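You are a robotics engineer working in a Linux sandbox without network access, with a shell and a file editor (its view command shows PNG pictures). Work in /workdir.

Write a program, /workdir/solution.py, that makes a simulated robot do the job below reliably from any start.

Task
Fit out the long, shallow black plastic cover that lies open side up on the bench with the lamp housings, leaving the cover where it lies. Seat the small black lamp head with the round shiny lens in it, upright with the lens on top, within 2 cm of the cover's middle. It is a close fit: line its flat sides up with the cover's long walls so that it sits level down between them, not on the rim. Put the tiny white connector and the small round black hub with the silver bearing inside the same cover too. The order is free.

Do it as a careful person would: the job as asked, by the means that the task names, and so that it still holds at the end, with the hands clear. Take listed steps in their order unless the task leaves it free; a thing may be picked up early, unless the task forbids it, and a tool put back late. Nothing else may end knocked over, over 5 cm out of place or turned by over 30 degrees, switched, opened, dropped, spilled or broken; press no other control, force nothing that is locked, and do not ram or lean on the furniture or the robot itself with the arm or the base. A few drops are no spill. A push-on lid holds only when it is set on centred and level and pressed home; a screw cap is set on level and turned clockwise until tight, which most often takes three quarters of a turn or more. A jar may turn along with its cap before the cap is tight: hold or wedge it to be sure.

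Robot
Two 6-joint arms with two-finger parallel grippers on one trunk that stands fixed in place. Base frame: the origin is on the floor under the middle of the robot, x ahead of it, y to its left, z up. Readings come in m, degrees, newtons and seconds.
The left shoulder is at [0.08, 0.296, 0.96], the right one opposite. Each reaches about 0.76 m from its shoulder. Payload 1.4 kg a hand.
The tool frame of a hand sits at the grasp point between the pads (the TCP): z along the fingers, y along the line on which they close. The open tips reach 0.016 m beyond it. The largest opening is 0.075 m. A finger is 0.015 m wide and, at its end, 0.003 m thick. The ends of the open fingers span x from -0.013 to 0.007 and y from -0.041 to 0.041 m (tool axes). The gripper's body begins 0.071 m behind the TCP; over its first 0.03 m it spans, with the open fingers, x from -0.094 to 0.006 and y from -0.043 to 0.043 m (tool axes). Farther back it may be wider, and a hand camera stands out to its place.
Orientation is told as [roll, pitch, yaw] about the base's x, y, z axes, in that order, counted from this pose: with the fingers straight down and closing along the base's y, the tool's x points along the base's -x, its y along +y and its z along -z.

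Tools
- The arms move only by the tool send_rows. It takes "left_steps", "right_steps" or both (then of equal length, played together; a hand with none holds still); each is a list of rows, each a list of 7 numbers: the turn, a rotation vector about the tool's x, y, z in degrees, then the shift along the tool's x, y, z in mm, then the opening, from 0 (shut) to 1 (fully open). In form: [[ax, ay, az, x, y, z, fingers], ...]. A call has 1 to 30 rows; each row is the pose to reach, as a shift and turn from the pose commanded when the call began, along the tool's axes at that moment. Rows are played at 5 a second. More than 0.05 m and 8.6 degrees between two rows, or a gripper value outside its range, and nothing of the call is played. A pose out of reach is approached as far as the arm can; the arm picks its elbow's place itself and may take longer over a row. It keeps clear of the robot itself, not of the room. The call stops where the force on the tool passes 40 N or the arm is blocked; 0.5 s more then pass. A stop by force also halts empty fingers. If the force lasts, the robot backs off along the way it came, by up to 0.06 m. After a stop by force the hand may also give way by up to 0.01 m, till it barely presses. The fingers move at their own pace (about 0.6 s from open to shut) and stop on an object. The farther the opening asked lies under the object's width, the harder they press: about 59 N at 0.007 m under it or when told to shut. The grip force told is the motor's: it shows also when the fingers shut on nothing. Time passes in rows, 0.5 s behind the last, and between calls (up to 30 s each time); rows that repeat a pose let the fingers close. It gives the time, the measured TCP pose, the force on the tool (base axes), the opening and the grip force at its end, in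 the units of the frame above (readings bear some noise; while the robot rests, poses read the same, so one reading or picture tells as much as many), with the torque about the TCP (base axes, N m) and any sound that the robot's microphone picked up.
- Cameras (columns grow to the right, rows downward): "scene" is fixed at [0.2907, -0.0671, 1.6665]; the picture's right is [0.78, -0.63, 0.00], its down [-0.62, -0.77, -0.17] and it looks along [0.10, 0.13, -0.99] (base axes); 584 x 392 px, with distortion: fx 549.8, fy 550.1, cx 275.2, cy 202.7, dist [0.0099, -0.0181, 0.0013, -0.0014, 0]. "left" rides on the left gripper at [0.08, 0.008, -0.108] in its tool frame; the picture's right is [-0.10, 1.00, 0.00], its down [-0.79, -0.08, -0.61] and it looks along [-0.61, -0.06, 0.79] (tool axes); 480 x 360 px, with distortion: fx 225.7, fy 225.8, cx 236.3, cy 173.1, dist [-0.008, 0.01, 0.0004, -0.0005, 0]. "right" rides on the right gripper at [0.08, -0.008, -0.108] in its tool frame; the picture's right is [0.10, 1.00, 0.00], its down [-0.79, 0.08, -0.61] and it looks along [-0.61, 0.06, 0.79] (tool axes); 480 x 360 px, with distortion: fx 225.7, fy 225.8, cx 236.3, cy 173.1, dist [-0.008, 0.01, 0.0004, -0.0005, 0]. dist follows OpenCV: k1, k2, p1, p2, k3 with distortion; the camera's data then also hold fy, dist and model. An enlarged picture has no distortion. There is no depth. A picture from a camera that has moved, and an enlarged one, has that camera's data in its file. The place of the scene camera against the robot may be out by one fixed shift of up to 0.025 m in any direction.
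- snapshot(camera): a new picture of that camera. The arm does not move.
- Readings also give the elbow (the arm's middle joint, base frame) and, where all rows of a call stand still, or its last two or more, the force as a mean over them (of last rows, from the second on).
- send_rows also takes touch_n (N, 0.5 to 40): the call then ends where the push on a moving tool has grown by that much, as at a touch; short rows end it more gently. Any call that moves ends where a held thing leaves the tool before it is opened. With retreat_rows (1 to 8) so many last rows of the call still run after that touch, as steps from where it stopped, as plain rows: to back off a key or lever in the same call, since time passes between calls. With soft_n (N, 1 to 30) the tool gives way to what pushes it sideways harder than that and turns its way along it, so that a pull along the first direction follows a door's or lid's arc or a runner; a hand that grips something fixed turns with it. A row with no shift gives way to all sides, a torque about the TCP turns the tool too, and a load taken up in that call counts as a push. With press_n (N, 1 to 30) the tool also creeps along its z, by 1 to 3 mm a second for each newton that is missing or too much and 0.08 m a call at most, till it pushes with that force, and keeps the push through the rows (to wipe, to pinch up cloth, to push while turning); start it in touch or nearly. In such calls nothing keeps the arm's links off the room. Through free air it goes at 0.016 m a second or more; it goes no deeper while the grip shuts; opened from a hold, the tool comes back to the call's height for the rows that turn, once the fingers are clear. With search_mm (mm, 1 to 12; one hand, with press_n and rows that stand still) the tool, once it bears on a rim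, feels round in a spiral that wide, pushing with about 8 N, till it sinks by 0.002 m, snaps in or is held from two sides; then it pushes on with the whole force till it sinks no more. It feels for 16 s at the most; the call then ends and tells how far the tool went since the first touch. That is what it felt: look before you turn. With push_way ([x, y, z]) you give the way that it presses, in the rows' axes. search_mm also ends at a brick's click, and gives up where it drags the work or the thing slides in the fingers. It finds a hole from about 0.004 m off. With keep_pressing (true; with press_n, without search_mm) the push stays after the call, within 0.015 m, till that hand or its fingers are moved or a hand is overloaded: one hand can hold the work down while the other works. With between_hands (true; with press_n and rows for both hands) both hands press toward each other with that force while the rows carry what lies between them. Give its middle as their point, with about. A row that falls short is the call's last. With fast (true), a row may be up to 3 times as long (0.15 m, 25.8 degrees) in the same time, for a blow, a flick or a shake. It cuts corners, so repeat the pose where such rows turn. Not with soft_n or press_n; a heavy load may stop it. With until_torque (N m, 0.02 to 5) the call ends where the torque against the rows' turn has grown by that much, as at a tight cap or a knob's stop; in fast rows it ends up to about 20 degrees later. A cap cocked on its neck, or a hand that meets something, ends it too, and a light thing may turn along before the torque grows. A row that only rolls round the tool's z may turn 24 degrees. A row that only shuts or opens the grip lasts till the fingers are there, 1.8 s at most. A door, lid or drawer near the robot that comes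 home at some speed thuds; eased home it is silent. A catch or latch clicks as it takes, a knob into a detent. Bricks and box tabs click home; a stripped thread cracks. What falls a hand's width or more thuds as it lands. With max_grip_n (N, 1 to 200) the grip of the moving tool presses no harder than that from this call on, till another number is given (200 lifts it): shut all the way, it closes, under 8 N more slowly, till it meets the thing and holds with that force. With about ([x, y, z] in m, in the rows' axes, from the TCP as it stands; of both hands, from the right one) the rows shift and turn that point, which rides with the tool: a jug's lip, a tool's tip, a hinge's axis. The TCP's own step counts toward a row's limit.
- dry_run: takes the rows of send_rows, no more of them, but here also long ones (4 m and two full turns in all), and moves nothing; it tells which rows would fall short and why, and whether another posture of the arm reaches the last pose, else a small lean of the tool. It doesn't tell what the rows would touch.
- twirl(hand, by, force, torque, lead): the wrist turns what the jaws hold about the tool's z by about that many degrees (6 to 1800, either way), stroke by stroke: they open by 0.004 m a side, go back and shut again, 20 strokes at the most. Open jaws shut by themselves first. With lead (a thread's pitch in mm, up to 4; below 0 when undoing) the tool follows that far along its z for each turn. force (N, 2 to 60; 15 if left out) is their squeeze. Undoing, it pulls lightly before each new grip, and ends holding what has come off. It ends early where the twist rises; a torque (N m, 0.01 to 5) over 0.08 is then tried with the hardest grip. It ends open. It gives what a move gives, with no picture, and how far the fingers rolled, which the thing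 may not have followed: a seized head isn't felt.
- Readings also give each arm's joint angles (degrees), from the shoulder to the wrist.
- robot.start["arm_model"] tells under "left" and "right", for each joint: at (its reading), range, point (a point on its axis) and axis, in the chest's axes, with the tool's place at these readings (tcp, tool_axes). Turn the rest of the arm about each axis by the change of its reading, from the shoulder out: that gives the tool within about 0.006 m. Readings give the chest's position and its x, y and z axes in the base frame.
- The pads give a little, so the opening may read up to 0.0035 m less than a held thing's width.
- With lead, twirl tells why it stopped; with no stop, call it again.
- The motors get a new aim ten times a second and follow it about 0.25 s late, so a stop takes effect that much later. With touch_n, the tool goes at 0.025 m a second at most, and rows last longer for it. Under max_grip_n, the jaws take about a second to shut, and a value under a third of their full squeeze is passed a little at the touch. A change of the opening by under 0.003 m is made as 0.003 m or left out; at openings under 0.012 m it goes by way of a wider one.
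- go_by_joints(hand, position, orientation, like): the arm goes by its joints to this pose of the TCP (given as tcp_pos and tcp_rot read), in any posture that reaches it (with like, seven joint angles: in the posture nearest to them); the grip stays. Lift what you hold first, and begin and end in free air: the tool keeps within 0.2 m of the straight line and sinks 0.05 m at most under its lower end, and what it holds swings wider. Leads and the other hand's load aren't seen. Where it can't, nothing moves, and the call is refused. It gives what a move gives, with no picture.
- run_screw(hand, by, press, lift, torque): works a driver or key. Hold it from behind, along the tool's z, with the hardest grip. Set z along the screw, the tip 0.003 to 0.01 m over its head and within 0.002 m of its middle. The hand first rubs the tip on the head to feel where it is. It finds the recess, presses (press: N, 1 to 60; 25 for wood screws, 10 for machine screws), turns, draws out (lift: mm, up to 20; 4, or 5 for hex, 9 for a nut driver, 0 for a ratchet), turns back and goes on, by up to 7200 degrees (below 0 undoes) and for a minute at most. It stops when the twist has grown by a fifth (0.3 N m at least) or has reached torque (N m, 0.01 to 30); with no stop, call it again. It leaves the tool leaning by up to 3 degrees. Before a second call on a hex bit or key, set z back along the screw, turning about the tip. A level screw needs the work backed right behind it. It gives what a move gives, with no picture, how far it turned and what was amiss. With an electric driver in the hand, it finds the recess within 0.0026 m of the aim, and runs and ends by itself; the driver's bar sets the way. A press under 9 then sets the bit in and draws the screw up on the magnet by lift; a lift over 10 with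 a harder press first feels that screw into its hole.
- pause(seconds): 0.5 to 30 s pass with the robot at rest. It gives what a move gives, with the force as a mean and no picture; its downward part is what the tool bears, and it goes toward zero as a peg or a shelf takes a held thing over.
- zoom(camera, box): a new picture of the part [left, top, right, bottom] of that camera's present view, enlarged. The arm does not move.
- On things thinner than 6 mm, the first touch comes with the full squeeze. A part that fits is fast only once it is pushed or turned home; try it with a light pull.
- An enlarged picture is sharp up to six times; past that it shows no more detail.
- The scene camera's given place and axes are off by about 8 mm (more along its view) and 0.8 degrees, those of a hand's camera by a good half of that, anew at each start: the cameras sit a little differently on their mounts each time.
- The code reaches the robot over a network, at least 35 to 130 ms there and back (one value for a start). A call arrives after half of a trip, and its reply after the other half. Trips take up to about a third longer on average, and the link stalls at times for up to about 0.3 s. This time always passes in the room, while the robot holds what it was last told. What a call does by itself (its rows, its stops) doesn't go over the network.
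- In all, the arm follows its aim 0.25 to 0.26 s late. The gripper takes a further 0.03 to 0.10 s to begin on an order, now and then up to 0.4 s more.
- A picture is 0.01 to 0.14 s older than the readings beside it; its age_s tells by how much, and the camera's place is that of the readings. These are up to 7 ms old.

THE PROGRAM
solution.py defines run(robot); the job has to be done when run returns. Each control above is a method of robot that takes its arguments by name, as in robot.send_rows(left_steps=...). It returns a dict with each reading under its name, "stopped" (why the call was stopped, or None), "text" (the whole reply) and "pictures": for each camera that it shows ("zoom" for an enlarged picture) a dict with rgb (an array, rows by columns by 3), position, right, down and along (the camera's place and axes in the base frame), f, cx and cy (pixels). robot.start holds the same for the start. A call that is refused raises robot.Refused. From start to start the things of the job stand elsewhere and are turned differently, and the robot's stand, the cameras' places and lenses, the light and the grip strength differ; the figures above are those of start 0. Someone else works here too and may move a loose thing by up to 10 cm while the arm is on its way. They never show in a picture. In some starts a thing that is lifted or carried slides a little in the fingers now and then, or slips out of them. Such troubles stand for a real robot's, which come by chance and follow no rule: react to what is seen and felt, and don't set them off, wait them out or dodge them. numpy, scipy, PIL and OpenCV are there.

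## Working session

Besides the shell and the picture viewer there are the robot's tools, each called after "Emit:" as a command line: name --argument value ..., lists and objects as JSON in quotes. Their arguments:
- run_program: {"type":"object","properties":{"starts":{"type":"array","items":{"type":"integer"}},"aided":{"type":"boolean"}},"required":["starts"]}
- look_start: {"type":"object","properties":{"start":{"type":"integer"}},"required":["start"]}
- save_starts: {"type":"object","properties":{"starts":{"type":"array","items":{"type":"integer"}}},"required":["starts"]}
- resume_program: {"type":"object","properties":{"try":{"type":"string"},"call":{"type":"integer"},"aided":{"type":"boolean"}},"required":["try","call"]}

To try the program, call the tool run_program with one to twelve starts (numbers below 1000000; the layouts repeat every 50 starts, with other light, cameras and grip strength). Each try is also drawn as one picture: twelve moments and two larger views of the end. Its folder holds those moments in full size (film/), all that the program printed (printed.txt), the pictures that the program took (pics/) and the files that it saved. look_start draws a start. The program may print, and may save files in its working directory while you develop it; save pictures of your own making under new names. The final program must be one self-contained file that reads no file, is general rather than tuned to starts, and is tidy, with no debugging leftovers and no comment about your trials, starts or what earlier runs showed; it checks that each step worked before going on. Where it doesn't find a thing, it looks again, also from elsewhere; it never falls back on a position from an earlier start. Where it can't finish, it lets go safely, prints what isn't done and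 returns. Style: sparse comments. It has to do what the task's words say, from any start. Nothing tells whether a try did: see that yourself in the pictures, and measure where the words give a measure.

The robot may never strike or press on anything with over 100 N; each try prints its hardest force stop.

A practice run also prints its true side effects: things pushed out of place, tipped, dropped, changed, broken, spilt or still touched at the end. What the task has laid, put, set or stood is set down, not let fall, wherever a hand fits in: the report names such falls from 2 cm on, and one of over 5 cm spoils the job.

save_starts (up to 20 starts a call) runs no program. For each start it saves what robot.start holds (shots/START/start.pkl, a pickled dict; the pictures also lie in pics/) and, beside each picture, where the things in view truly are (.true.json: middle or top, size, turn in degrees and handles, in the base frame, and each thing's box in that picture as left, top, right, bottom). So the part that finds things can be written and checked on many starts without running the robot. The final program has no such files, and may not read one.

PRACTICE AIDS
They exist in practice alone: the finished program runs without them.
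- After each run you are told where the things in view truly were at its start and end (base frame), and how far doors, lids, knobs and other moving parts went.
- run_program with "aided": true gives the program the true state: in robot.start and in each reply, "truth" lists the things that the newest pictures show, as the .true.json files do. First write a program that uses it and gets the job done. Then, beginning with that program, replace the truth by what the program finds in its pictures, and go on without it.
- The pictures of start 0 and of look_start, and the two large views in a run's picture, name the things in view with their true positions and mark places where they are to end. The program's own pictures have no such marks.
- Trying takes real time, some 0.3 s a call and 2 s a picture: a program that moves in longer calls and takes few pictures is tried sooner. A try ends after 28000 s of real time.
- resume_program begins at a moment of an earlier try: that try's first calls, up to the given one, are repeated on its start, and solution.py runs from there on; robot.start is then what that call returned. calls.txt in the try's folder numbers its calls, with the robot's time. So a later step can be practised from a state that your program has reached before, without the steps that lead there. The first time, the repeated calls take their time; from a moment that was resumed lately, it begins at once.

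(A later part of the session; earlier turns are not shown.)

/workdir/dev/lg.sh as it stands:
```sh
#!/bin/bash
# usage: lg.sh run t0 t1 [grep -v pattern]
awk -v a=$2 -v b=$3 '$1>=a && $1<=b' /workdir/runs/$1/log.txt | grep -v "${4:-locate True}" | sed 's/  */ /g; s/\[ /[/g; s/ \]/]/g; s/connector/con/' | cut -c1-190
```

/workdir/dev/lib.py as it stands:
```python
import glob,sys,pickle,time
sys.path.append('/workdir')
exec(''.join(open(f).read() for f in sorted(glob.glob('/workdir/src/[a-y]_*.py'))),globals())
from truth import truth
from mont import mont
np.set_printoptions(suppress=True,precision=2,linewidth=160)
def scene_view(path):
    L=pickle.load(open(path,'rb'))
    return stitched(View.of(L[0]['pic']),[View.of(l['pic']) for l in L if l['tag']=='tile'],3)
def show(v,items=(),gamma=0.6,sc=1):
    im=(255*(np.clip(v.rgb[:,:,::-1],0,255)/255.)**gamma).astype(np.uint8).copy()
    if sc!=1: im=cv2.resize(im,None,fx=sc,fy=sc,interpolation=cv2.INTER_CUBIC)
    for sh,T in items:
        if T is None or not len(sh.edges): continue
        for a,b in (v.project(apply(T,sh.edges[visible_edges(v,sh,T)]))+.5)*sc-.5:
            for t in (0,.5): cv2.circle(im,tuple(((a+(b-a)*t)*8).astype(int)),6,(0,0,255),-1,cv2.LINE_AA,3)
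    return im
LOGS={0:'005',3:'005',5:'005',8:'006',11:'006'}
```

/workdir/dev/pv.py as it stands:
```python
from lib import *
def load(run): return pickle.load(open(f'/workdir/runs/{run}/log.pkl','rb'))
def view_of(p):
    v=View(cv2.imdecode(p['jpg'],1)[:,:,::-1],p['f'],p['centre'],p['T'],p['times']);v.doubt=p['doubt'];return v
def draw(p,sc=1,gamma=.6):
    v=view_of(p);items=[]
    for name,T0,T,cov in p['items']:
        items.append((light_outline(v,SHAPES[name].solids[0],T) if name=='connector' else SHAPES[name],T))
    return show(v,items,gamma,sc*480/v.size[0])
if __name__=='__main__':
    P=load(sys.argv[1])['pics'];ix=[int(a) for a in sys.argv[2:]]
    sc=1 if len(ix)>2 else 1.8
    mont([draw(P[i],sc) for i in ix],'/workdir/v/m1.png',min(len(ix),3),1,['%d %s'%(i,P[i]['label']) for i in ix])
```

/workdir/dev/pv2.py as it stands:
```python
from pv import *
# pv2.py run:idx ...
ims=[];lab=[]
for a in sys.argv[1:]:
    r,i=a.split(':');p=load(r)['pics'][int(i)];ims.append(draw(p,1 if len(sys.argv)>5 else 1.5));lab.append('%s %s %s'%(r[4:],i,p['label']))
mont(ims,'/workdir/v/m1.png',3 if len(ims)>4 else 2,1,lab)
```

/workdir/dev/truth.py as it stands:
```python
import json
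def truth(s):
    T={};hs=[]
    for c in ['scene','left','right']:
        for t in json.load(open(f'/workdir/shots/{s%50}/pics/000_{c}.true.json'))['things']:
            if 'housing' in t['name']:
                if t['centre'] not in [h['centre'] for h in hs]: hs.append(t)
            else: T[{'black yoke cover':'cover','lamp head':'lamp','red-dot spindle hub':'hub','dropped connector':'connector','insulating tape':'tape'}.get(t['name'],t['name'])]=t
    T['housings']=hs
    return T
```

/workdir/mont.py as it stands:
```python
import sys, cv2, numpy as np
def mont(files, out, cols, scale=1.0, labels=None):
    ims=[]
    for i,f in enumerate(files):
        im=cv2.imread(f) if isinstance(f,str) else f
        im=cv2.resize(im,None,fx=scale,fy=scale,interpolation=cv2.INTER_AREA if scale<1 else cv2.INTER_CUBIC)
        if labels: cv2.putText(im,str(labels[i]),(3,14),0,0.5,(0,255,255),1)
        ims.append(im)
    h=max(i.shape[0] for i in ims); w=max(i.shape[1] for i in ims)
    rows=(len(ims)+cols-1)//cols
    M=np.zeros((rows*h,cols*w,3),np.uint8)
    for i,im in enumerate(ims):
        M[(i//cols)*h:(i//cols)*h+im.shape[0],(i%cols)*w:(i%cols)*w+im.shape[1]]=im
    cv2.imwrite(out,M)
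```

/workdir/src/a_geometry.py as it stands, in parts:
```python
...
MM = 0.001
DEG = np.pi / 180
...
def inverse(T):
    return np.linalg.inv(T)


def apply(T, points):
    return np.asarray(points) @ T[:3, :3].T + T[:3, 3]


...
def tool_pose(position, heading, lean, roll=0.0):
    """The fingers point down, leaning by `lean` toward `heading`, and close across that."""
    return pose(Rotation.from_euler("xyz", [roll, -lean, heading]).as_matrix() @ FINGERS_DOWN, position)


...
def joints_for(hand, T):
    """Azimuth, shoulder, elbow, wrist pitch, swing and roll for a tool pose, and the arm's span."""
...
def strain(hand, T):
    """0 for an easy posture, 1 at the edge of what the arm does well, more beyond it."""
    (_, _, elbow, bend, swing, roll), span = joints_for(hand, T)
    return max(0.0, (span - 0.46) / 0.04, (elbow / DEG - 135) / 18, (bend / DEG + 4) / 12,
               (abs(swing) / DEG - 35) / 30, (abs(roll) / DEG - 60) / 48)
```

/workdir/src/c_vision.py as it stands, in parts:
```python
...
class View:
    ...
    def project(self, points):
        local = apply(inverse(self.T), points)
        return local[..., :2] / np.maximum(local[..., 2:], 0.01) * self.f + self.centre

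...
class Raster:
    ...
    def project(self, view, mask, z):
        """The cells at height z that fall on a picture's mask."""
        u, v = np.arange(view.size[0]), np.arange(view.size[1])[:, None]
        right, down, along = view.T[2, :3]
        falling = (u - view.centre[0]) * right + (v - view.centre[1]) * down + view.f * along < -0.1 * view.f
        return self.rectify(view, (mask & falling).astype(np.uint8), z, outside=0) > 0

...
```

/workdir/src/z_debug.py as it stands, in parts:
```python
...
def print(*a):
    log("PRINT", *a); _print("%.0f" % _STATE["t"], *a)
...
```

```bash
cd /workdir/dev; cat > t9.py <<'EOF'
from lib import *
import json
fs=sorted(glob.glob('/workdir/runs/016_start31/pics/*_right.json'))
for f in fs:
    j=json.load(open(f))
    if abs(j['position'][0]-0.57)<0.08 and j['position'][2]<0.9: print(f[-16:],j['position'],j['along'],j.get('age_s'),j.get('t'))
for l in (25,30,35,40,45,50):
    T=tool_pose((.6818,-.0301,.8505),23.5*DEG,l*DEG); q,s=joints_for('right',T);print(l,np.degrees(q),s,strain('right',T))
import pickle
st=pickle.load(open('/workdir/shots/0/start.pkl','rb'))
for j in st['arm_model']['right']['joints'] if 'joints' in st['arm_model']['right'] else st['arm_model']['right']: print(j)
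EOF
python t9.py | cut -c1-200 | head -60
```

```text
s/272_right.json [0.5553, -0.1013, 0.8452] [0.8672, 0.4787, -0.1364] 0.031 None
s/274_right.json [0.5561, -0.1009, 0.8417] [0.8677, 0.4787, -0.1338] 0.035 None
s/277_right.json [0.5553, -0.1013, 0.86] [0.8668, 0.4802, -0.1347] 0.031 None
s/349_right.json [0.5095, -0.1178, 0.8166] [0.7033, 0.7076, -0.068] 0.036 None
s/352_right.json [0.5597, -0.0969, 0.8213] [0.8744, 0.4778, -0.0845] 0.051 None
s/354_right.json [0.559, -0.0971, 0.8203] [0.8742, 0.4776, -0.0877] 0.055 None
s/357_right.json [0.557, -0.1085, 0.8061] [0.8654, 0.4925, -0.0931] 0.039 None
s/359_right.json [0.5563, -0.1088, 0.8078] [0.8644, 0.4925, -0.1016] 0.051 None
s/362_right.json [0.5089, -0.1231, 0.8082] [0.6945, 0.7117, -0.105] 0.039 None
s/709_right.json [0.5565, -0.1002, 0.8482] [0.8707, 0.4753, -0.1264] 0.045 None
s/711_right.json [0.5564, -0.1007, 0.842] [0.87, 0.4747, -0.1334] 0.042 None
s/713_right.json [0.5524, -0.1028, 0.8489] [0.8623, 0.4783, -0.1666] 0.051 None
s/779_right.json [0.5106, -0.1194, 0.8165] [0.6954, 0.7156, -0.0658] 0.037 None
s/782_right.json [0.5625, -0.0967, 0.8231] [0.8728, 0.4838, -0.0646] 0.028 None
s/784_right.json [0.5599, -0.098, 0.8188] [0.8723, 0.4828, -0.0781] 0.029 None
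s/788_right.json [0.5605, -0.1084, 0.8058] [0.8605, 0.4988, -0.1041] 0.056 None
s/791_right.json [0.5627, -0.0946, 0.8124] [0.8637, 0.497, -0.0836] 0.025 None
s/794_right.json [0.5603, -0.0942, 0.7953] [0.866, 0.4919, -0.0895] 0.036 None
s/797_right.json [0.5611, -0.0942, 0.7944] [0.8657, 0.4923, -0.0905] 0.025 None
s/802_right.json [0.5529, -0.0981, 0.8717] [0.8677, 0.4936, -0.0595] 0.051 None
25 [ 23.46  12.01   0.   -12.99   0.02   0.03] 0.6095250986790522 3.7381274669763056
30 [ 23.46  11.83   0.   -18.17   0.02   0.03] 0.5883008330161396 3.2075208254034884
35 [ 23.46  11.45   0.   -23.55   0.02   0.03] 0.567344652461782 2.6836163115445495
40 [ 23.46  10.84   0.   -29.16   0.03   0.03] 0.5468559339553246 2.171398348883115
45 [ 23.46  10.     0.   -35.     0.03   0.03] 0.5270540604102699 1.6763515102567474
50 [ 23.46  18.79  20.23 -51.44   0.03   0.03] 0.5081786179590165 1.2044654489754127
at
range
point
axis
slides
tcp
tool_axes
```

```bash
cd /workdir; dev/lg.sh 016_start0 280 291 "locate True"; dev/lg.sh 016_start2 225 240 "locate True"; dev/lg.sh 016_start0 470 512 "locate True\|fit"
```

```text
 280.6 move #237 l [305.4 127.5 270.] r[-0. -25. -35.1] miss [-0.3 -0.8 1.2] [0. 0.3 -0.3] open 75.0 F [-2.1, 1.5, -2.6]
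 282.2 jaws 0.075 0.075 0.0
 284.9 move #240 l [383.7 72.5 141.6] r[0. -45. -8.9] miss [-1.4 0.1 1.5] [0.2 0. -0.1] open 75.0 F [1.7, -1.3, 1.6]
 284.9 fit #70 lamp 0.77 [414.4 55.4 0.1] r[-0.1 0. 81.3] moved [-0.6 0.1 0.1] | true [399. 64.] yaw -99.0 tilt 0 z [0. 56.]
 287.7 move #243 l [405.6 56.8 86.6] r[0. -45. -8.7] miss [-1.8 0.9 0.] [0.2 0. 0.1] open 75.0 F [-2.2, 1.8, 0.0]
 287.7 fit #71 lamp 0.73 [415.4 54.9 -0.1] r[-0. 0. 80.9] moved [0.5 -0.3 -0.1] | true [399. 64.] yaw -99.0 tilt 0 z [0. 56.]
 290.0 move #246 l [406.7 56.4 41.6] r[0. -45. -9.1] miss [-0.3 1.8 -0.6] [0.2 0.2 0.1] open 75.0 F [-0.5, -0.7, 0.7]
 290.0 fit #72 lamp 0.49 [417.1 54.5 -1.] r[0.3 -0.1 80.7] moved [2.2 -0.7 -1.] | true [399. 64.] yaw -99.0 tilt 0 z [0. 56.]
 290.0 fit #73 lamp 0.49 [416.8 54.7 -1.] r[0.2 -0.1 81.1] moved [1.8 -0.6 -1.] | true [399. 64.] yaw -99.0 tilt 0 z [0. 56.]
 290.0 PRINT the lamp is not where it was
 225.5 move #194 r [265.5 -81.5 270.] r[-0. -25. 46.8] miss [-0.4 1. 0.] [0.3 0.2 0.4] open 43.5 F [-2.0, -1.6, -1.4]
 227.7 jaws 0.052000000000000005 0.0517 0.0
 231.9 move #197 r [483.6 150.4 126.9] r[0. -50. 46.8] miss [-1.1 -1.6 2.8] [-0. -0.1 -0.2] open 51.7 F [-5.9, -4.8, 1.2]
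 231.9 fit #81 hub 0.81 [507.2 178.3 0.6] r[0. -0.1 0.3] moved [-1.8 0.9 0.6] | true [509. 178.] yaw 110.0 tilt 0 z [0. 22.]
 235.1 move #200 r [500.7 171.2 58.9] r[0. -50. 46.8] miss [-0.1 1. -1.9] [-0.3 0.2 0.2] open 51.7 F [-8.8, -9.6, 1.1]
 235.1 fit #82 hub 0.80 [507.2 177.1 -0.] r[-0. 0. 0.3] moved [-1.9 -0.4 -0.] | true [509. 178.] yaw 110.0 tilt 0 z [0. 22.]
 236.9 trim [-3.3 2. 2.3]
 236.9 fit #83 hub 0.80 [507.4 177.7 0.2] r[0. -0. 0.3] moved [-1.6 0.2 0.2] | true [509. 178.] yaw 110.0 tilt 0 z [0. 22.]
 239.2 move #206 r [500.9 170.6 26.9] r[0. -50. 46.8] miss [0.2 2.6 2.6] [0.2 -0.1 0.3] open 51.7 F [-0.3, 0.2, 2.3]
 239.2 fit #84 hub 0.39 [506.2 176.8 0.3] r[0. -0.1 0.3] moved [-2.9 -0.6 0.3] | true [509. 178.] yaw 110.0 tilt 0 z [0. 22.]
 239.2 fit #85 hub 0.39 [505.9 176.5 0.4] r[0.1 -0.1 0.3] moved [-3.1 -1. 0.4] | true [509. 178.] yaw 110.0 tilt 0 z [0. 22.]
 239.2 PRINT the hub is not where it was
 470.4 move #428 l [518.2 33.7 75.6] r[-0. -45. -30.4] miss [-1.2 1.3 -2.] [0.5 0.4 0.] open 55.7 F [-6.6, 2.6, -0.7]
 470.4 grip [22.5 -0.1 30.6] in cover [101.9 59.7 35.8] r[0.8 -0.3 -73.5]
 472.9 move #431 l [572.2 21.8 75.6] r[0. -45. -38.5] miss [-1.1 2.8 -1.4] [-0. 0.1 0.2] open 55.7 F [-5.4, 1.5, -0.9]
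 472.9 grip [22.5 -0.1 30.6] in cover [56.1 28.4 35.8] r[0.5 0. -81.7]
 475.4 move #434 l [626.2 9.7 75.6] r[0. -45. -46.7] miss [0.1 2. -1.3] [0.2 0.3 0.3] open 55.7 F [-6.5, 3.1, -1.0]
 475.4 grip [22.5 -0.1 30.6] in cover [8.9 -2. 36.] r[0.6 0. -89.6]
 475.4 grip [22.5 -0.1 30.6] in cover [9.2 -2.9 37.] r[0.5 -0. -89.3]
 477.7 trim [-0.6 -3.6 -5.]
 477.7 grip [22.5 -0.1 30.6] in cover [6. -0.6 38.4] r[-0.3 0.3 -90.2]
 480.2 move #442 l [626.2 9.4 54.5] r[-0.4 -45.3 -46.8] miss [-1.3 -0.6 1.] [0.2 0.2 -0.1] open 55.7 F [1.3, 0.4, 0.7]
 480.2 grip [22.5 -0.1 30.6] in cover [7.5 0.4 17.4] r[0.2 0.4 -90.4]
 481.9 trim [-4.5 -4.9 -4.4]
 481.9 grip [22.5 -0.1 30.6] in cover [5.3 3.4 17.1] r[-0.6 1.2 -91.2]
 483.9 move #448 l [621.3 5.5 49.] r[-1.7 -45.6 -46.8] miss [3.7 -0.2 6.6] [-0.3 -0.8 0.] open 55.7 F [7.4, -2.7, -0.4]
 483.9 grip [22.5 -0.1 30.6] in cover [4.7 3.2 17.4] r[-1.3 0.8 -91.]
 485.8 move #451 l [620.6 5.5 46.4] r[-1.1 -46.3 -47.] miss [4. 0.5 8.5] [-0.3 -1.2 0.1] open 55.7 F [5.9, -1.6, 0.9]
 485.8 grip [22.5 -0.1 30.6] in cover [4. 3.3 17.8] r[-2.3 0.1 -91.1]
 485.8 sink short 4.8
 487.7 move #454 l [626. 9.4 69.6] r[-0. -45. -46.8] miss [-3.5 0.6 -7.1] [0.2 0.5 -0.3] open 55.7 F [-1.4, 1.1, -2.4]
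 487.7 grip [22.5 -0.1 30.6] in cover [10.2 3.1 24.9] r[0.3 0.3 -90.2]
 489.4 move #457 l [626. 9.5 69.6] r[-0. -45. -46.9] miss [-1. -0.9 -0.4] [0.1 0.3 -0.1] open 55.7 F [-5.7, 2.2, -0.9]
 489.4 grip [22.5 -0.1 30.6] in cover [7.8 1. 32.1] r[0.2 0.1 -89.9]
 491.8 move #460 l [626.4 9. 54.6] r[-0.1 -44.8 -46.9] miss [-1.2 0.2 1.2] [0.1 0.3 0.1] open 55.7 F [-1.5, 1.7, 0.9]
 491.8 grip [21.1 0.4 28.8] in cover [7.4 1. 20.3] r[0.6 0.2 -90.2]
 493.5 trim [-4.1 -4.4 -7.3]
 493.5 grip [21.1 0.4 28.8] in cover [7. 3.5 19.8] r[0.5 0.7 -90.7]
 495.4 move #466 l [621.3 4.1 46.8] r[-1. -44.5 -46.8] miss [4.8 0.2 7.6] [-0.2 -0.9 0.2] open 55.7 F [-0.1, -0.6, 1.5]
 495.4 grip [21.1 0.4 28.8] in cover [3.6 2.7 19.3] r[-0.2 0.3 -90.4]
 497.5 move #469 l [620.9 4.2 44.2] r[-0.4 -45.2 -47.1] miss [7. -0.8 11.] [-0.3 -1.2 0.2] open 55.7 F [7.0, -2.2, 1.0]
 497.5 grip [21.1 0.4 28.8] in cover [1.5 2.3 19.7] r[-1.3 -0.4 -90.3]
 497.5 sink short 6.7
 499.2 move #472 l [626. 8.7 67.2] r[-0. -45. -46.8] miss [-2.9 0.9 -9.9] [0.8 0.9 -0.2] open 55.7 F [-1.2, 0.5, -2.3]
 499.2 grip [21.1 0.4 28.8] in cover [9.8 3.7 21.4] r[1.3 0.1 -90.5]
 500.9 move #475 l [625.8 8.6 67.2] r[-0. -45. -46.7] miss [-1.7 -1. -1.6] [0.2 0. -0.1] open 55.7 F [9.5, -4.2, -2.2]
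 500.9 grip [21.1 0.4 28.8] in cover [7.2 2.4 30.4] r[0.1 -0.2 -89.8]
 502.6 trim [1.9 1.5 1.6]
 502.6 grip [21.1 0.4 28.8] in cover [8.7 0.4 30.] r[0.4 -0.4 -89.5]
 504.7 move #481 l [625.8 8.1 52.3] r[0.5 -44.6 -46.7] miss [0.3 0.9 2.3] [0. -0.1 0.1] open 55.7 F [-6.8, 2.3, -1.2]
 504.7 grip [21.1 0.4 28.8] in cover [7.6 -1.2 19.8] r[0.5 -0.5 -89.4]
 506.5 trim [4.7 3.6 -6.8]
 506.5 grip [21.1 0.4 28.8] in cover [6.1 -3.8 19.8] r[0.3 -1.1 -89.]
 508.5 move #487 l [630.7 12.9 46.8] r[1.6 -44.6 -46.8] miss [-0.9 -3.6 7.4] [-0.2 -0.2 -0.1] open 55.7 F [-6.3, 2.3, 2.1]
 508.5 grip [21.1 0.4 28.8] in cover [4.7 -4. 19.5] r[0.1 -1.2 -89.2]
 510.7 move #490 l [630.5 13. 44.2] r[1.7 -44.9 -47.] miss [0.9 -4.3 10.5] [-0.6 -0.4 -0.3] open 55.7 F [-0.3, -1.1, 2.9]
 510.7 grip [21.1 0.4 28.8] in cover [2.7 -4.2 19.4] r[-0.6 -0.9 -89.4]
 510.7 sink short 6.4
 510.7 PRINT the lamp does not go down into its place
```

```bash
cd /workdir; dev/lg.sh 016_start0 440 512 "locate True\|cover" | grep "fit" | awk 'NR%2==0' | cut -c1-175; grep "hub" runs/016_start0/log.txt | tail -12 | sed 's/  */ /g' | cut -c1-200 | head -6
```

```text
 442.8 fit #-1 hub 0.67 [660.2 -39. 19.7] r[11.5 -27.1 3.7] moved [-0.4 0.1 0.1] | true [636. -35.] yaw 147.0 tilt 18 z [2. 38.] rel [-45.1 14.7 20.]
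 454.7 fit #105 lamp 0.79 [415.4 56.5 0.1] r[-0. 0. 75.9] moved [-0.3 0.2 0.1] | true [400. 64.] yaw -104.0 tilt 0 z [0. 56.]
 460.1 fit #107 lamp 0.49 [417. 55.8 -0.6] r[0.2 -0.1 75.7] moved [1.3 -0.5 -0.6] | true [400. 64.] yaw -104.0 tilt 0 z [0. 56.]
 463.4 fit #109 lamp 0.49 [417.6 55.6 -0.7] r[-0. 0. 75.7] moved [0. -0.1 0.] | true [400. 64.] yaw -104.0 tilt 0 z [0. 56.]
 465.4 fit #111 lamp 0.53 [413.4 59. 32.9] r[0.8 -0.4 75.7] moved [0.1 -0.1 -0.] | true [396. 67.] yaw -104.0 tilt 1 z [33. 90.]
 467.9 fit #113 lamp 0.51 [467.4 44. 37.1] r[1.1 -0.3 67.5] moved [0. -0. -0.] | true [450. 52.] yaw -113.0 tilt 1 z [37. 94.]
 470.4 fit #115 lamp 0.62 [522.1 33.6 35.9] r[0.8 -0.3 59.8] moved [0.6 -0. 0.1] | true [506. 40.] yaw -120.0 tilt 1 z [32. 89.]
 472.9 fit #117 lamp 0.62 [575.6 22.1 35.8] r[0.5 0. 51.6] moved [-0.1 0.4 -0.] | true [560. 28.] yaw -128.0 tilt 1 z [32. 89.] rel [52.8 27.3 60.]
 475.4 fit #119 lamp 0.65 [630.3 8.1 36.1] r[0.6 0. 43.7] moved [0.1 -0.1 0.1] | true [614. 14.] yaw -136.0 tilt 1 z [32. 89.] rel [5.8 -2.6 60.]
 475.4 fit #122 lamp 0.61 [630.8 8.9 37.5] r[0.5 -0. 43.8] moved [0.2 0.4 0.4] | true [614. 14.] yaw -136.0 tilt 1 z [32. 89.] rel [5.8 -2.6 60.]
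 477.7 fit #125 lamp 0.63 [631.1 4.2 38.4] r[-0.3 0.3 42.9] moved [-0. -0.4 0.] | true [614. 10.] yaw -137.0 tilt 1 z [33. 90.] rel [2.8 0.1 62.]
 480.2 fit #128 lamp 0.58 [629.5 6. 17.7] r[0.2 0.4 42.9] moved [0.3 0.8 0.3] | true [613. 11.] yaw -137.0 tilt 1 z [13. 70.] rel [4.2 0.1 41.]
 481.9 fit #131 lamp 0.60 [628.2 1.7 17.4] r[-0.6 1.2 41.9] moved [-0.3 0.2 0.2] | true [612. 8.] yaw -138.0 tilt 1 z [12. 70.] rel [2.7 2.9 41.]
 483.9 fit #134 lamp 0.57 [629.4 1.2 17.6] r[-1.3 0.8 42.2] moved [0.4 0. 0.2] | true [612. 8.] yaw -138.0 tilt 1 z [13. 70.] rel [2.7 2.9 42.]
 485.8 fit #137 lamp 0.55 [629.6 0.4 18.] r[-2.3 0.1 42.1] moved [0.1 -0.3 0.2] | true [612. 7.] yaw -138.0 tilt 2 z [13. 71.] rel [2. 3.6 42.]
 487.7 fit #140 lamp 0.59 [625.7 5.1 25.1] r[0.3 0.3 42.9] moved [0.3 -0.3 0.2] | true [609. 11.] yaw -137.0 tilt 1 z [20. 77.] rel [7. 3.1 49.]
 489.4 fit #143 lamp 0.55 [629.1 5.1 32.8] r[0.2 0.1 43.] moved [0.2 0.4 0.7] | true [612. 10.] yaw -137.0 tilt 1 z [27. 84.] rel [4.2 1.6 56.]
 491.8 fit #146 lamp 0.48 [629.3 4.2 18.6] r[0.6 0.2 43.] moved [0.6 0.1 0.7] | true [612. 10.] yaw -137.0 tilt 1 z [13. 70.] rel [4.2 1.6 42.]
 493.5 fit #149 lamp 0.65 [627.5 2.8 19.9] r[0.5 0.7 42.5] moved [0.2 0.1 0.2] | true [611. 8.] yaw -138.0 tilt 1 z [13. 70.] rel [3.4 3.7 41.]
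 495.4 fit #152 lamp 0.52 [630.3 0.8 18.9] r[-0.2 0.3 42.6] moved [-0. 0.1 -0.4] | true [613. 6.] yaw -138.0 tilt 0 z [13. 69.] rel [1.3 2.9 41.]
 497.5 fit #155 lamp 0.58 [631.7 -0.5 19.2] r[-1.3 -0.4 42.9] moved [-0.4 0.1 -0.5] | true [615. 5.] yaw -137.0 tilt 1 z [13. 70.] rel [-0.8 2.1 41.]
 499.2 fit #158 lamp 0.67 [625.1 4.4 22.] r[1.3 0.1 42.9] moved [-0.1 0. 0.6] | true [609. 9.] yaw -137.0 tilt 2 z [14. 72.] rel [6.2 3.8 43.]
 500.9 fit #161 lamp 0.51 [627.9 3.7 29.7] r[0.1 -0.2 43.2] moved [-0. 0.4 -0.7] | true [611. 8.] yaw -137.0 tilt 0 z [24. 80.] rel [4.1 3. 52.]
 502.6 fit #164 lamp 0.57 [628.5 6. 29.8] r[0.4 -0.4 43.7] moved [0.1 0.2 -0.3] | true [611. 11.] yaw -137.0 tilt 1 z [23. 80.] rel [6.3 0.9 52.]
 504.7 fit #167 lamp 0.61 [630.3 6.2 19.6] r[0.5 -0.5 43.9] moved [0.1 0.2 -0.1] | true [613. 11.] yaw -136.0 tilt 1 z [13. 70.] rel [5. -0.5 41.]
 506.5 fit #170 lamp 0.58 [633.4 7. 19.5] r[0.3 -1.1 44.3] moved [-0. -0.1 -0.3] | true [616. 12.] yaw -136.0 tilt 1 z [13. 70.] rel [2.9 -2.7 41.]
 508.5 fit #173 lamp 0.58 [634.3 6.4 19.3] r[0.1 -1.2 44.2] moved [-0.2 0.3 -0.2] | true [617. 11.] yaw -136.0 tilt 1 z [13. 70.] rel [1.5 -2.8 41.]
 510.7 fit #176 lamp 0.57 [636.2 4.7 19.2] r[-0.6 -0.9 43.8] moved [0.1 -0.2 -0.1] | true [619. 10.] yaw -136.0 tilt 1 z [13. 70.] rel [-0.6 -3.6 41.]
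 414.4 survey {'connector': True, 'hub': True, 'lamp': False} rise 0.00739350175054676
 414.4 hub [660.6 -39.1 19.6] r[ 11.3 -27.8 3.8] [-46.3 8.3 19.6] r[ 11.3 -27.8 -129.6] | true [636. -35.] yaw 147.0 tilt 18 z [ 2. 38.] rel [-45.1 14.7 20. ]
 442.8 fit #-1 hub 0.67 [660.2 -39. 19.7] r[ 11.5 -27.1 3.7] moved [-0.4 0.1 0.1] | true [636. -35.] yaw 147.0 tilt 18 z [ 2. 38.] rel [-45.1 14.7 20. ]
 442.8 survey {'connector': True, 'hub': True, 'lamp': False} rise 0.00739350175054676
 442.8 hub [660.2 -39. 19.7] r[ 11.5 -27.1 3.7] [-46. 8.6 19.7] r[ 11.5 -27.1 -129.6] | true [636. -35.] yaw 147.0 tilt 18 z [ 2. 38.] rel [-45.1 14.7 20. ]
 541.7 fit #-1 hub 0.65 [663.4 -42. 20.4] r[ 10.7 -27.9 4.1] moved [ 3.2 -3. 0.7] | true [639. -38.] yaw 147.0 tilt 17 z [ 2. 38.] rel [-49.3 14.6 20. ]
```

```bash
cd /workdir/dev; python pv2.py 016_start0:72 016_start2:84 016_start2:34 016_start0:71
```

```text
(no output)
```

View /workdir/v/m1.png

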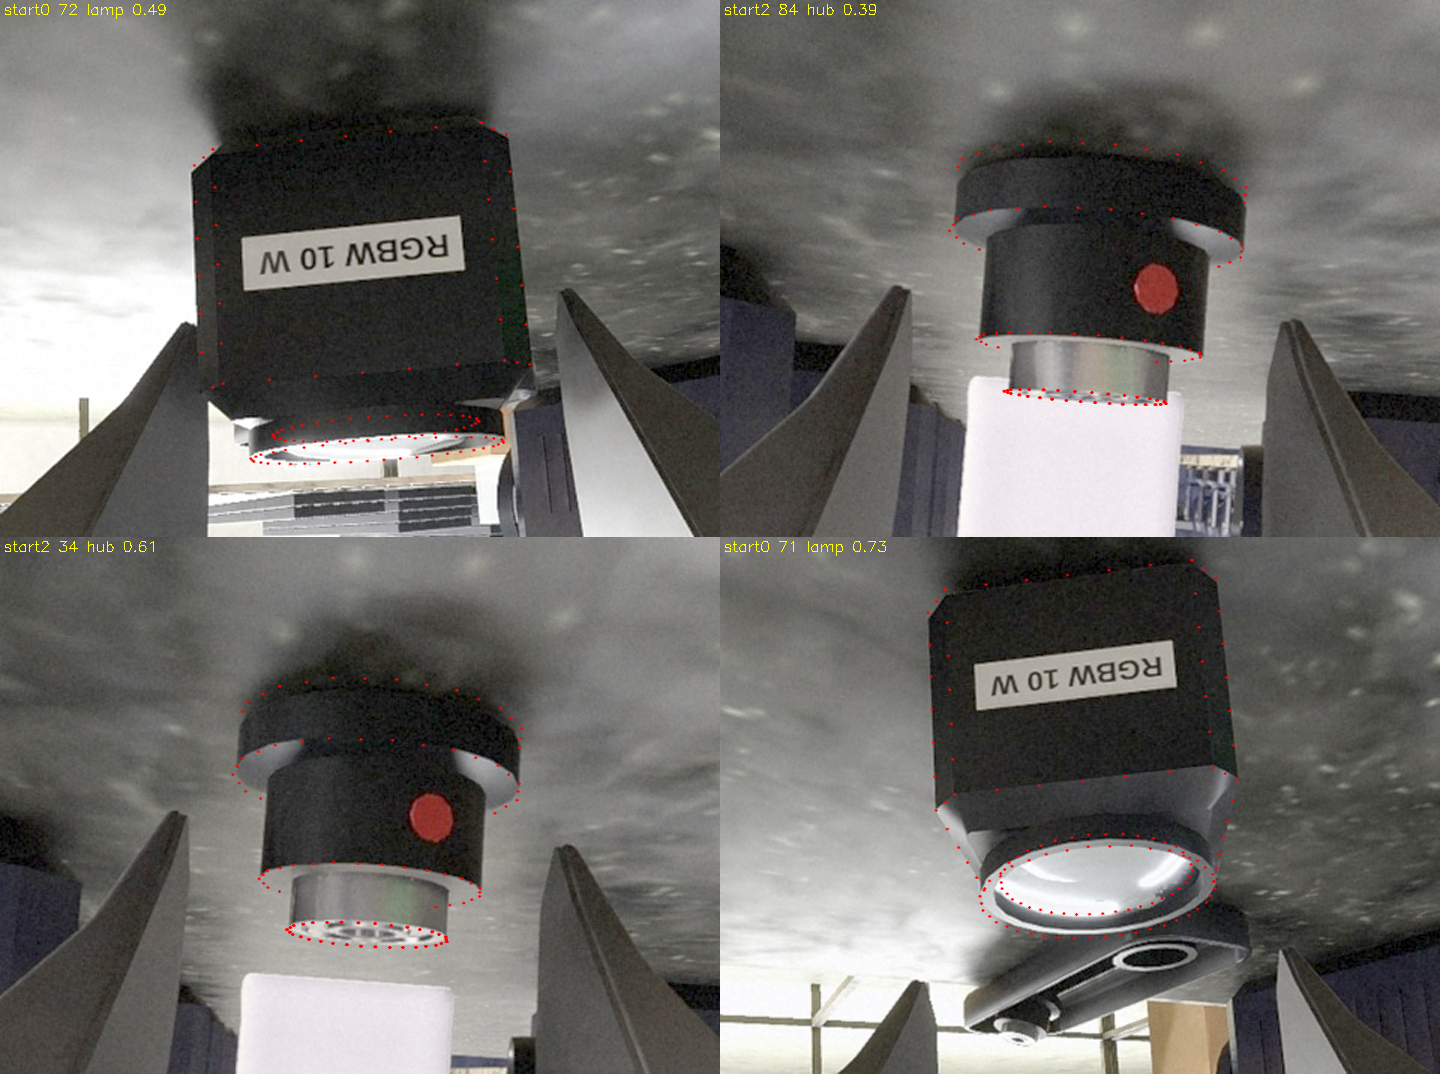

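```bash
cd /workdir; dev/lg.sh 016_start0 456 484 "grip\|lamp" | cut -c1-150; cd dev; python pv2.py 016_start0:115 016_start0:120 016_start0:126 016_start0:132
```

```text
 457.5 move #412 l [406.8 58.7 86.6] r[0. -45. -14.1] miss [-1.9 1.6 -1.9] [0. 0. 0.2] open 75.0 F [-3.2, 1.7, 0.6]
 457.5 locate True -1 shift [0. -2.1 0.4] turn [0.2 0.1 0.] sd [0.2 0.2 0.2 0.4 0.5 0.5]
 460.1 move #415 l [407.5 58. 41.6] r[-0. -45. -14.1] miss [1.2 -0. -1.2] [-0.1 -0.1 -0.1] open 75.0 F [-2.3, 0.6, 2.0]
 460.1 locate True -1 shift [0.7 0.1 0.1] turn [0. 0.1 -0.1] sd [0.2 0.2 0.2 0.3 0.4 0.4]
 463.4 jaws 0 0.0557 35.4
 463.4 locate True -1 shift [0.2 -0.1 -0.3] turn [0.1 0.1 0.] sd [0.2 0.2 0.2 0.3 0.4 0.4]
 465.4 move #422 l [409.3 57.7 78.9] r[-0. -45. -14.4] miss [-2.9 2.3 -4.3] [0.6 0.8 0.] open 55.7 F [-0.1, -0.5, -3.3]
 465.4 locate True -1 shift [-0.8 0.7 -0.9] turn [-0.1 -0.1 0.1] sd [0.2 0.2 0.2 0.4 0.4 0.5]
 467.9 move #425 l [462.5 46.4 78.9] r[0. -45. -22.4] miss [-1.8 0.3 -0.7] [0.3 0.6 -0.1] open 55.7 F [-1.6, 0.9, -0.4]
 467.9 locate True -1 shift [-0.4 -0.1 0.8] turn [0.3 0.2 0.1] sd [0.2 0.2 0.2 0.4 0.4 0.4]
 470.4 move #428 l [518.2 33.7 75.6] r[-0. -45. -30.4] miss [-1.2 1.3 -2.] [0.5 0.4 0.] open 55.7 F [-6.6, 2.6, -0.7]
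 470.4 locate True -1 shift [-0.3 0.7 0.5] turn [0.3 0.2 0.1] sd [0.2 0.2 0.2 0.4 0.4 0.4]
 472.9 move #431 l [572.2 21.8 75.6] r[0. -45. -38.5] miss [-1.1 2.8 -1.4] [-0. 0.1 0.2] open 55.7 F [-5.4, 1.5, -0.9]
 472.9 locate True -1 shift [0.7 0.7 0.2] turn [0.3 0.3 -0.1] sd [0.2 0.2 0.2 0.5 0.4 0.5]
 475.4 move #434 l [626.2 9.7 75.6] r[0. -45. -46.7] miss [0.1 2. -1.3] [0.2 0.3 0.3] open 55.7 F [-6.5, 3.1, -1.0]
 475.4 locate True -1 shift [0.2 0.2 -0.1] turn [0.2 0.1 0.1] sd [0.2 0.2 0.2 0.6 0.5 0.6]
 475.4 locate True -1 shift [0.3 -0. 0.2] turn [0.1 0.1 -0.] sd [0.2 0.2 0.2 0.5 0.4 0.5]
 475.4 fit #121 cover 0.67 [634.4 -0.5 -1.] r[0. -0.2 132.9] moved [-0.5 -0.9 -1.] | true [616. 8.] yaw 133.0 tilt 0 z [0. 22.]
 477.7 trim [-0.6 -3.6 -5.]
 477.7 locate True -1 shift [0.1 -0.2 -0.8] turn [0.1 0.1 -0.1] sd [0.2 0.2 0.2 0.6 0.5 0.6]
 477.7 fit #124 cover 0.70 [634.3 -0.5 -1.2] r[0.1 -0.2 132.9] moved [-0.6 -0.9 -1.2] | true [616. 8.] yaw 133.0 tilt 0 z [0. 22.]
 480.2 move #442 l [626.2 9.4 54.5] r[-0.4 -45.3 -46.8] miss [-1.3 -0.6 1.] [0.2 0.2 -0.1] open 55.7 F [1.3, 0.4, 0.7]
 480.2 locate True -1 shift [0.6 0.6 -0.7] turn [0.1 0.2 -0.] sd [0.2 0.2 0.2 0.5 0.4 0.5]
 480.2 fit #127 cover 0.73 [634.2 -0.1 -0.6] r[0. -0. 133.2] moved [-0.6 -0.5 -0.6] | true [616. 8.] yaw 133.0 tilt 0 z [0. 22.]
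 481.9 trim [-4.5 -4.9 -4.4]
 481.9 locate True -1 shift [0.8 0.7 -0.5] turn [-0.1 0. -0.1] sd [0.2 0.2 0.2 0.5 0.4 0.5]
 481.9 fit #130 cover 0.73 [634.2 -0.3 -0.6] r[0. 0. 133.] moved [-0.6 -0.7 -0.6] | true [616. 8.] yaw 133.0 tilt 0 z [0. 22.]
 483.9 move #448 l [621.3 5.5 49.] r[-1.7 -45.6 -46.8] miss [3.7 -0.2 6.6] [-0.3 -0.8 0.] open 55.7 F [7.4, -2.7, -0.4]
 483.9 locate True -1 shift [-0.6 0.8 -1.3] turn [0. -0. 0.1] sd [0.2 0.2 0.2 0.5 0.4 0.5]
 483.9 fit #133 cover 0.70 [634.1 -0.4 -0.5] r[0. -0. 133.1] moved [-0.7 -0.8 -0.5] | true [616. 8.] yaw 133.0 tilt 0 z [0. 22.]
```

View /workdir/v/m1.png

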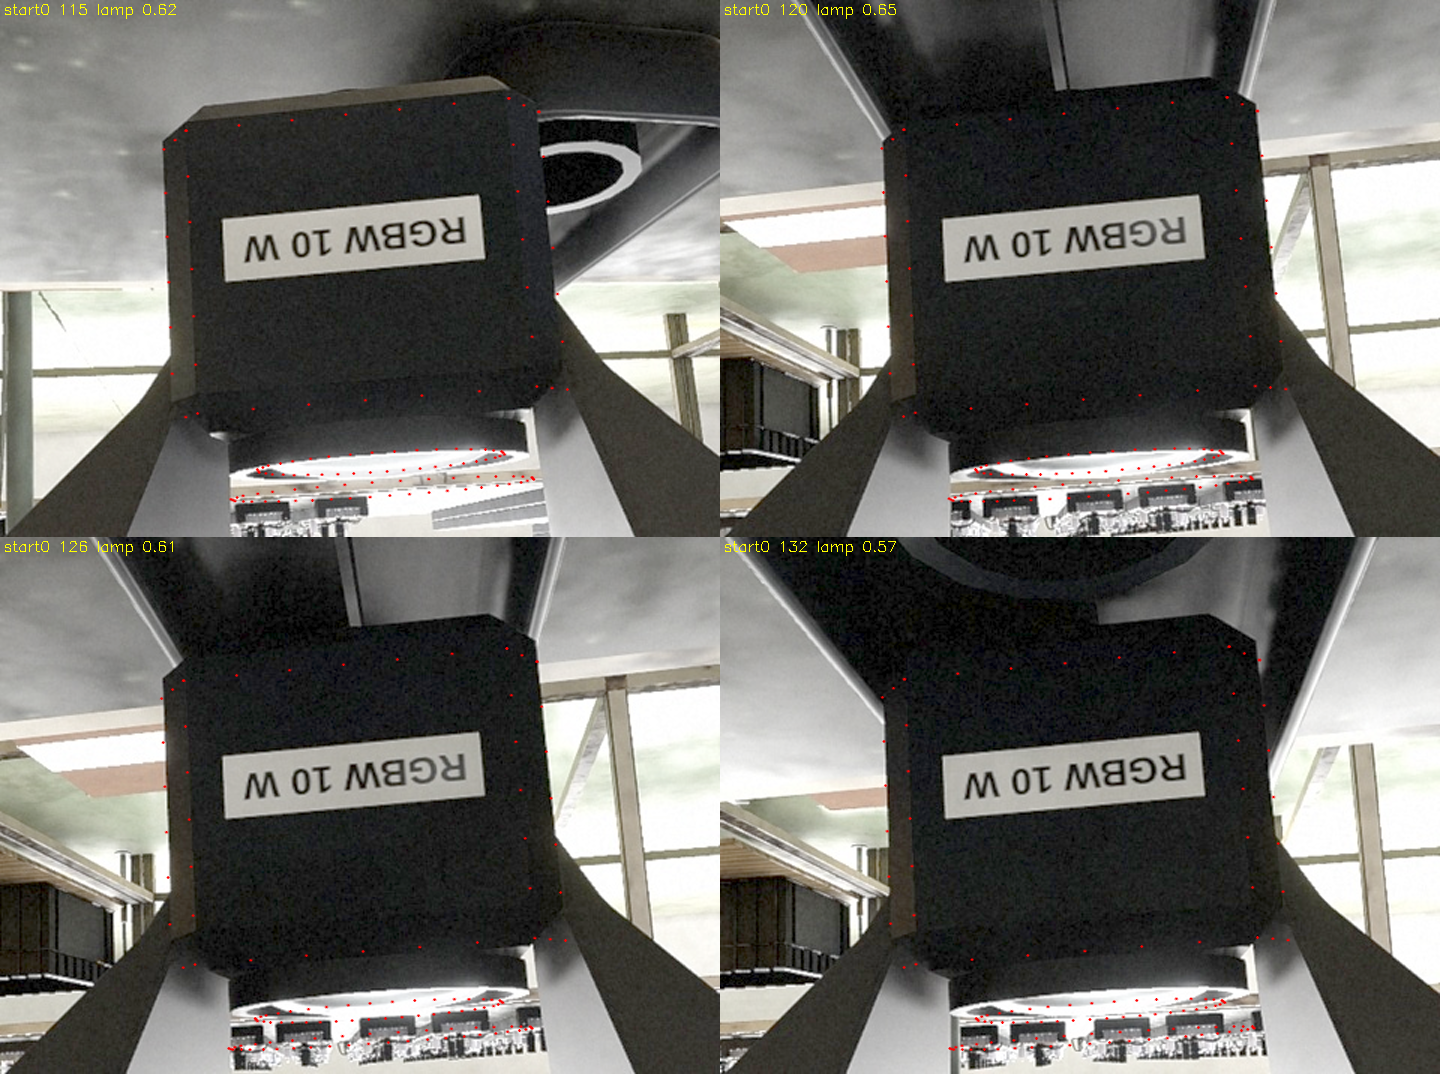

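```bash
cd /workdir; grep -h "PLAN lamp" runs/01[016]_*/log.txt | head -0; for r in runs/016_*; do grep "fit #[0-9]* lamp" $r/log.txt | grep "z \[ *0\. *56\.\]" | awk -v r=$r '{printf "%s:%s:%s ", substr(r,10),$3,$5}'; echo; done | cut -c1-400
```

```text
start0:#70:0.77 start0:#71:0.73 start0:#72:0.49 start0:#73:0.49 start0:#75:0.77 start0:#76:0.74 start0:#77:0.75 start0:#78:0.49 start0:#79:0.48 start0:#81:0.78 start0:#82:0.73 start0:#83:0.49 start0:#84:0.49 start0:#86:0.77 start0:#87:0.71 start0:#88:0.74 start0:#89:0.47 start0:#90:0.48 start0:#92:0.78 start0:#93:0.73 start0:#94:0.49 start0:#95:0.51 start0:#96:0.52 start0:#97:0.52 start0:#99:0.78 
start13:#121:0.74 start13:#122:0.72 start13:#123:0.62 start13:#124:0.53 start13:#125:0.58 start13:#127:0.75 start13:#128:0.72 start13:#129:0.58 start13:#130:0.56 start13:#131:0.58 

start29:#90:0.77 start29:#91:0.73 start29:#92:0.70 start29:#93:0.68 start29:#94:0.63 
start3:#109:0.71 start3:#110:0.70 start3:#111:0.76 start3:#112:0.69 start3:#113:0.70 start3:#151:0.71 start3:#153:0.71 start3:#154:0.70 start3:#155:0.75 start3:#156:0.76 start3:#157:0.71 start3:#158:0.71 
start31:#383:0.77 start31:#384:0.70 start31:#385:0.71 start31:#386:0.51 start31:#387:0.49 start31:#388:0.50 start31:#389:0.57 start31:#390:0.53 start31:#391:0.54 start31:#392:0.50 start31:#393:0.52 start31:#396:0.77 start31:#397:0.71 start31:#398:0.53 start31:#399:0.51 start31:#400:0.51 start31:#401:0.54 
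start4:#67:0.76 start4:#68:0.74 start4:#69:0.76 start4:#70:0.70 start4:#71:0.69 
start8:#134:0.71 start8:#135:0.69 start8:#136:0.76 start8:#137:0.70 start8:#138:0.70 
```

```bash
cd /workdir/dev; cat > t10.py <<'EOF'
from pv import *
# orthographic resampling of a picture on a vertical plane through the part
def plane(p,name,off,rng,zr,face=True):
    v=view_of(p);T=p['items'][0][2]
    e=apply(inverse(T),v.eye)
    a=np.arctan2(e[1],e[0]); 
    if face: a=round(a/(np.pi/2))*np.pi/2
    n=np.array([np.cos(a),np.sin(a),0]);t=np.array([-np.sin(a),np.cos(a),0])
    s=8;u,z=np.meshgrid(np.arange(-rng,rng,1/s),np.arange(zr[1],zr[0],-1/s))
    P=(n*off+u[...,None]*t+z[...,None]*np.array([0,0,1]))*MM
    px=v.project(apply(T,P)).astype(np.float32)
    im=cv2.remap(np.clip(v.rgb[:,:,::-1],0,255),px[...,0],px[...,1],cv2.INTER_CUBIC)
    im=(255*(np.clip(im,0,255)/255)**.5).astype(np.uint8).copy()
    for k in range(0,zr[1],5):
        y=int((zr[1]-k)*s);cv2.line(im,(0,y),(25,y),(0,0,255),1);cv2.line(im,(rng*s-6,y),(rng*s+6,y),(0,0,255),1);cv2.putText(im,str(k),(28,y+4),0,.4,(0,255,255))
    for k in range(-rng//5*5,rng,5):
        x=int((k+rng)*s);cv2.line(im,(x,im.shape[0]-12),(x,im.shape[0]),(0,0,255),1);cv2.putText(im,str(k),(x-8,im.shape[0]-14),0,.35,(0,255,255))
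    print(p['label'],'eye',e*1000)
    return im
if __name__=='__main__':
    ims=[]
    for a in sys.argv[2:]:
        r,i,off=a.split(':');p=load(r)['pics'][int(i)]
        ims.append(plane(p,sys.argv[1],float(off),36 if sys.argv[1]=='lamp' else 26,(-8,64) if sys.argv[1]=='lamp' else (-8,36),sys.argv[1]=='lamp'))
    cv2.imwrite('/workdir/v/m1.png',np.vstack([np.hstack(ims[k:k+3]) for k in range(0,len(ims),3)]))
EOF
python t10.py lamp 016_start31:386:28 016_start13:123:28 016_start29:92:28 016_start31:386:0 016_start0:72:0 016_start0:72:28
```

```text
lamp 0.51 eye [ -5.04 139.8   52.39]
lamp 0.62 eye [-135.22  -10.07   73.62]
lamp 0.70 eye [-137.29   -7.8    87.92]
lamp 0.51 eye [ -5.04 139.8   52.39]
lamp 0.49 eye [  7.77 140.82  66.93]
lamp 0.49 eye [  7.77 140.82  66.93]
```

View /workdir/v/m1.png

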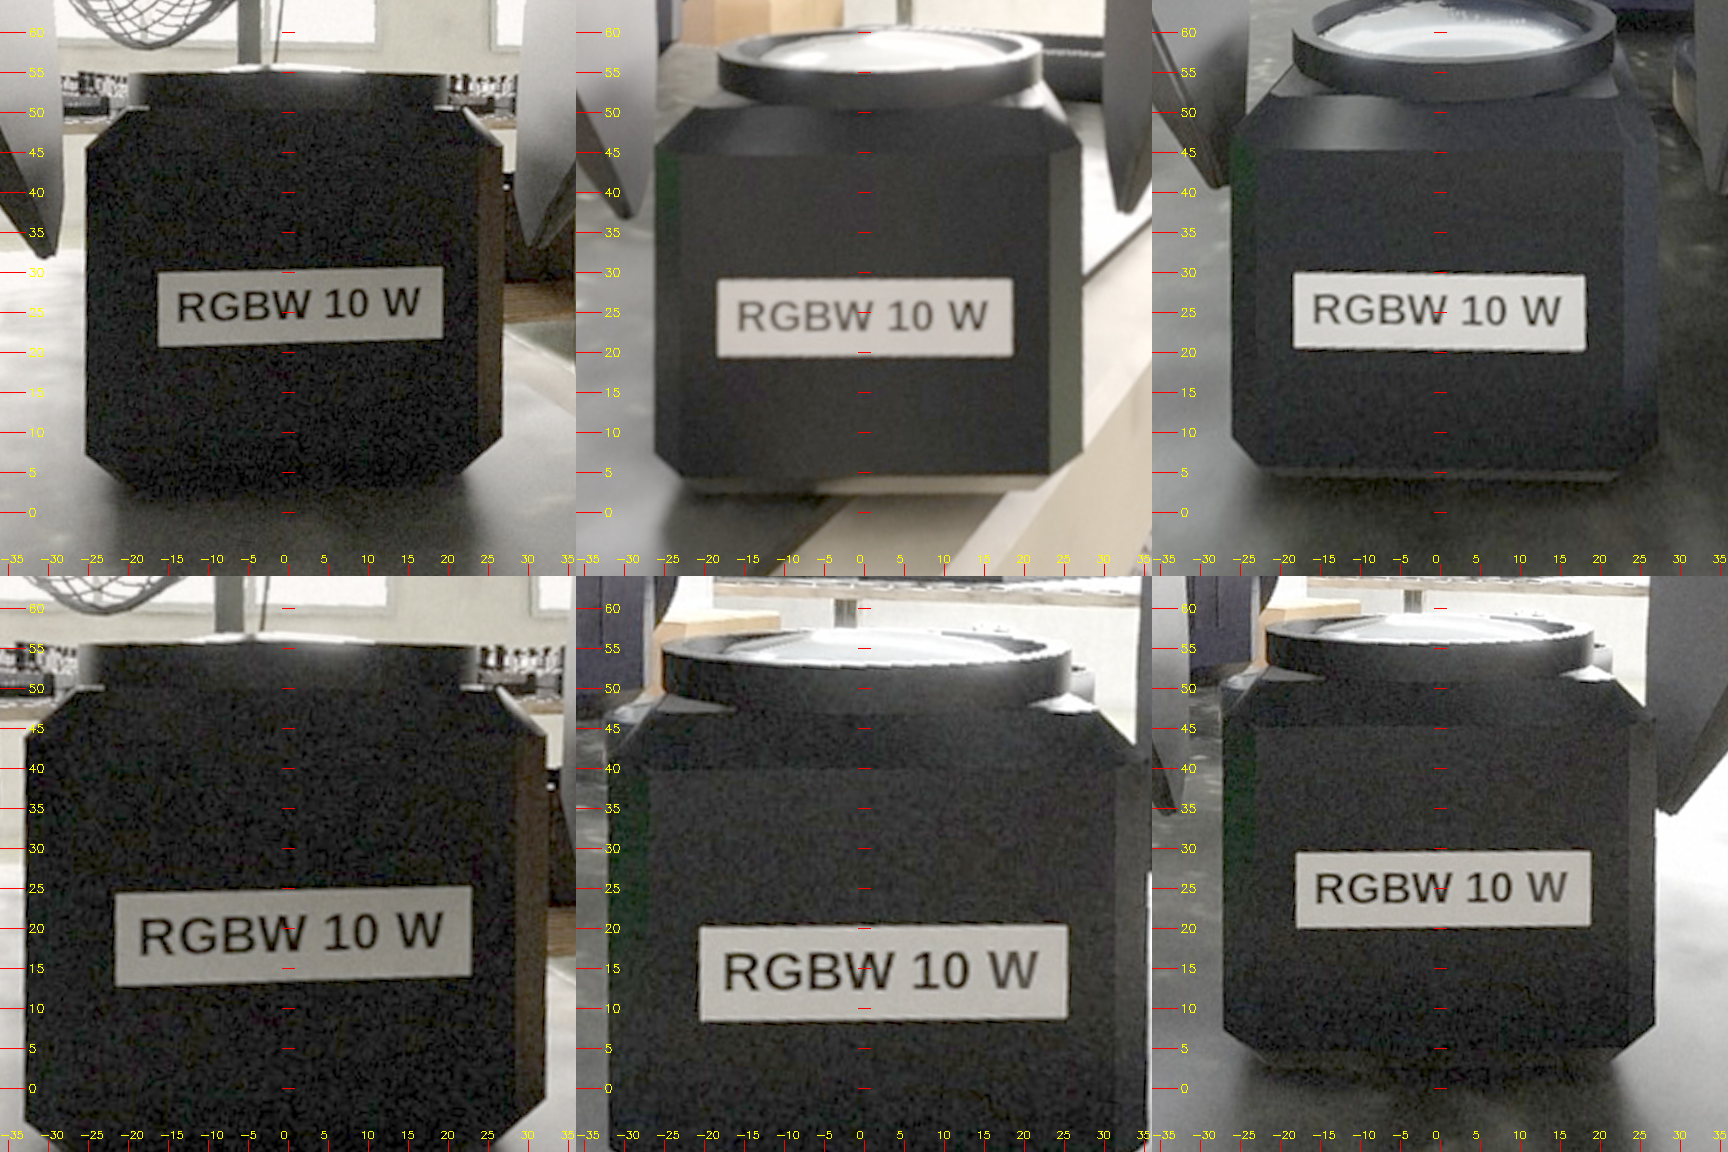

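```bash
cd /workdir/dev; grep "fit #[0-9]* hub" ../runs/016_start31/log.txt | sed -n '1,14p' | awk '{printf "%s:%s ",$3,$5}'; python t10.py hub 016_start2:84:0 016_start2:34:0 016_start31:75:0
```

```text
#52:0.86 #53:0.84 #54:0.77 #55:0.72 #56:0.70 #57:0.80 #58:0.80 #59:0.77 #60:0.77 #61:0.84 #62:0.84 #63:0.81 #64:0.81 #65:0.82 hub 0.39 eye [ -90.98 -103.67   37.14]
hub 0.61 eye [ -88.66 -103.92   48.8 ]
hub 0.51 eye [ -81.45 -108.45   33.67]
```

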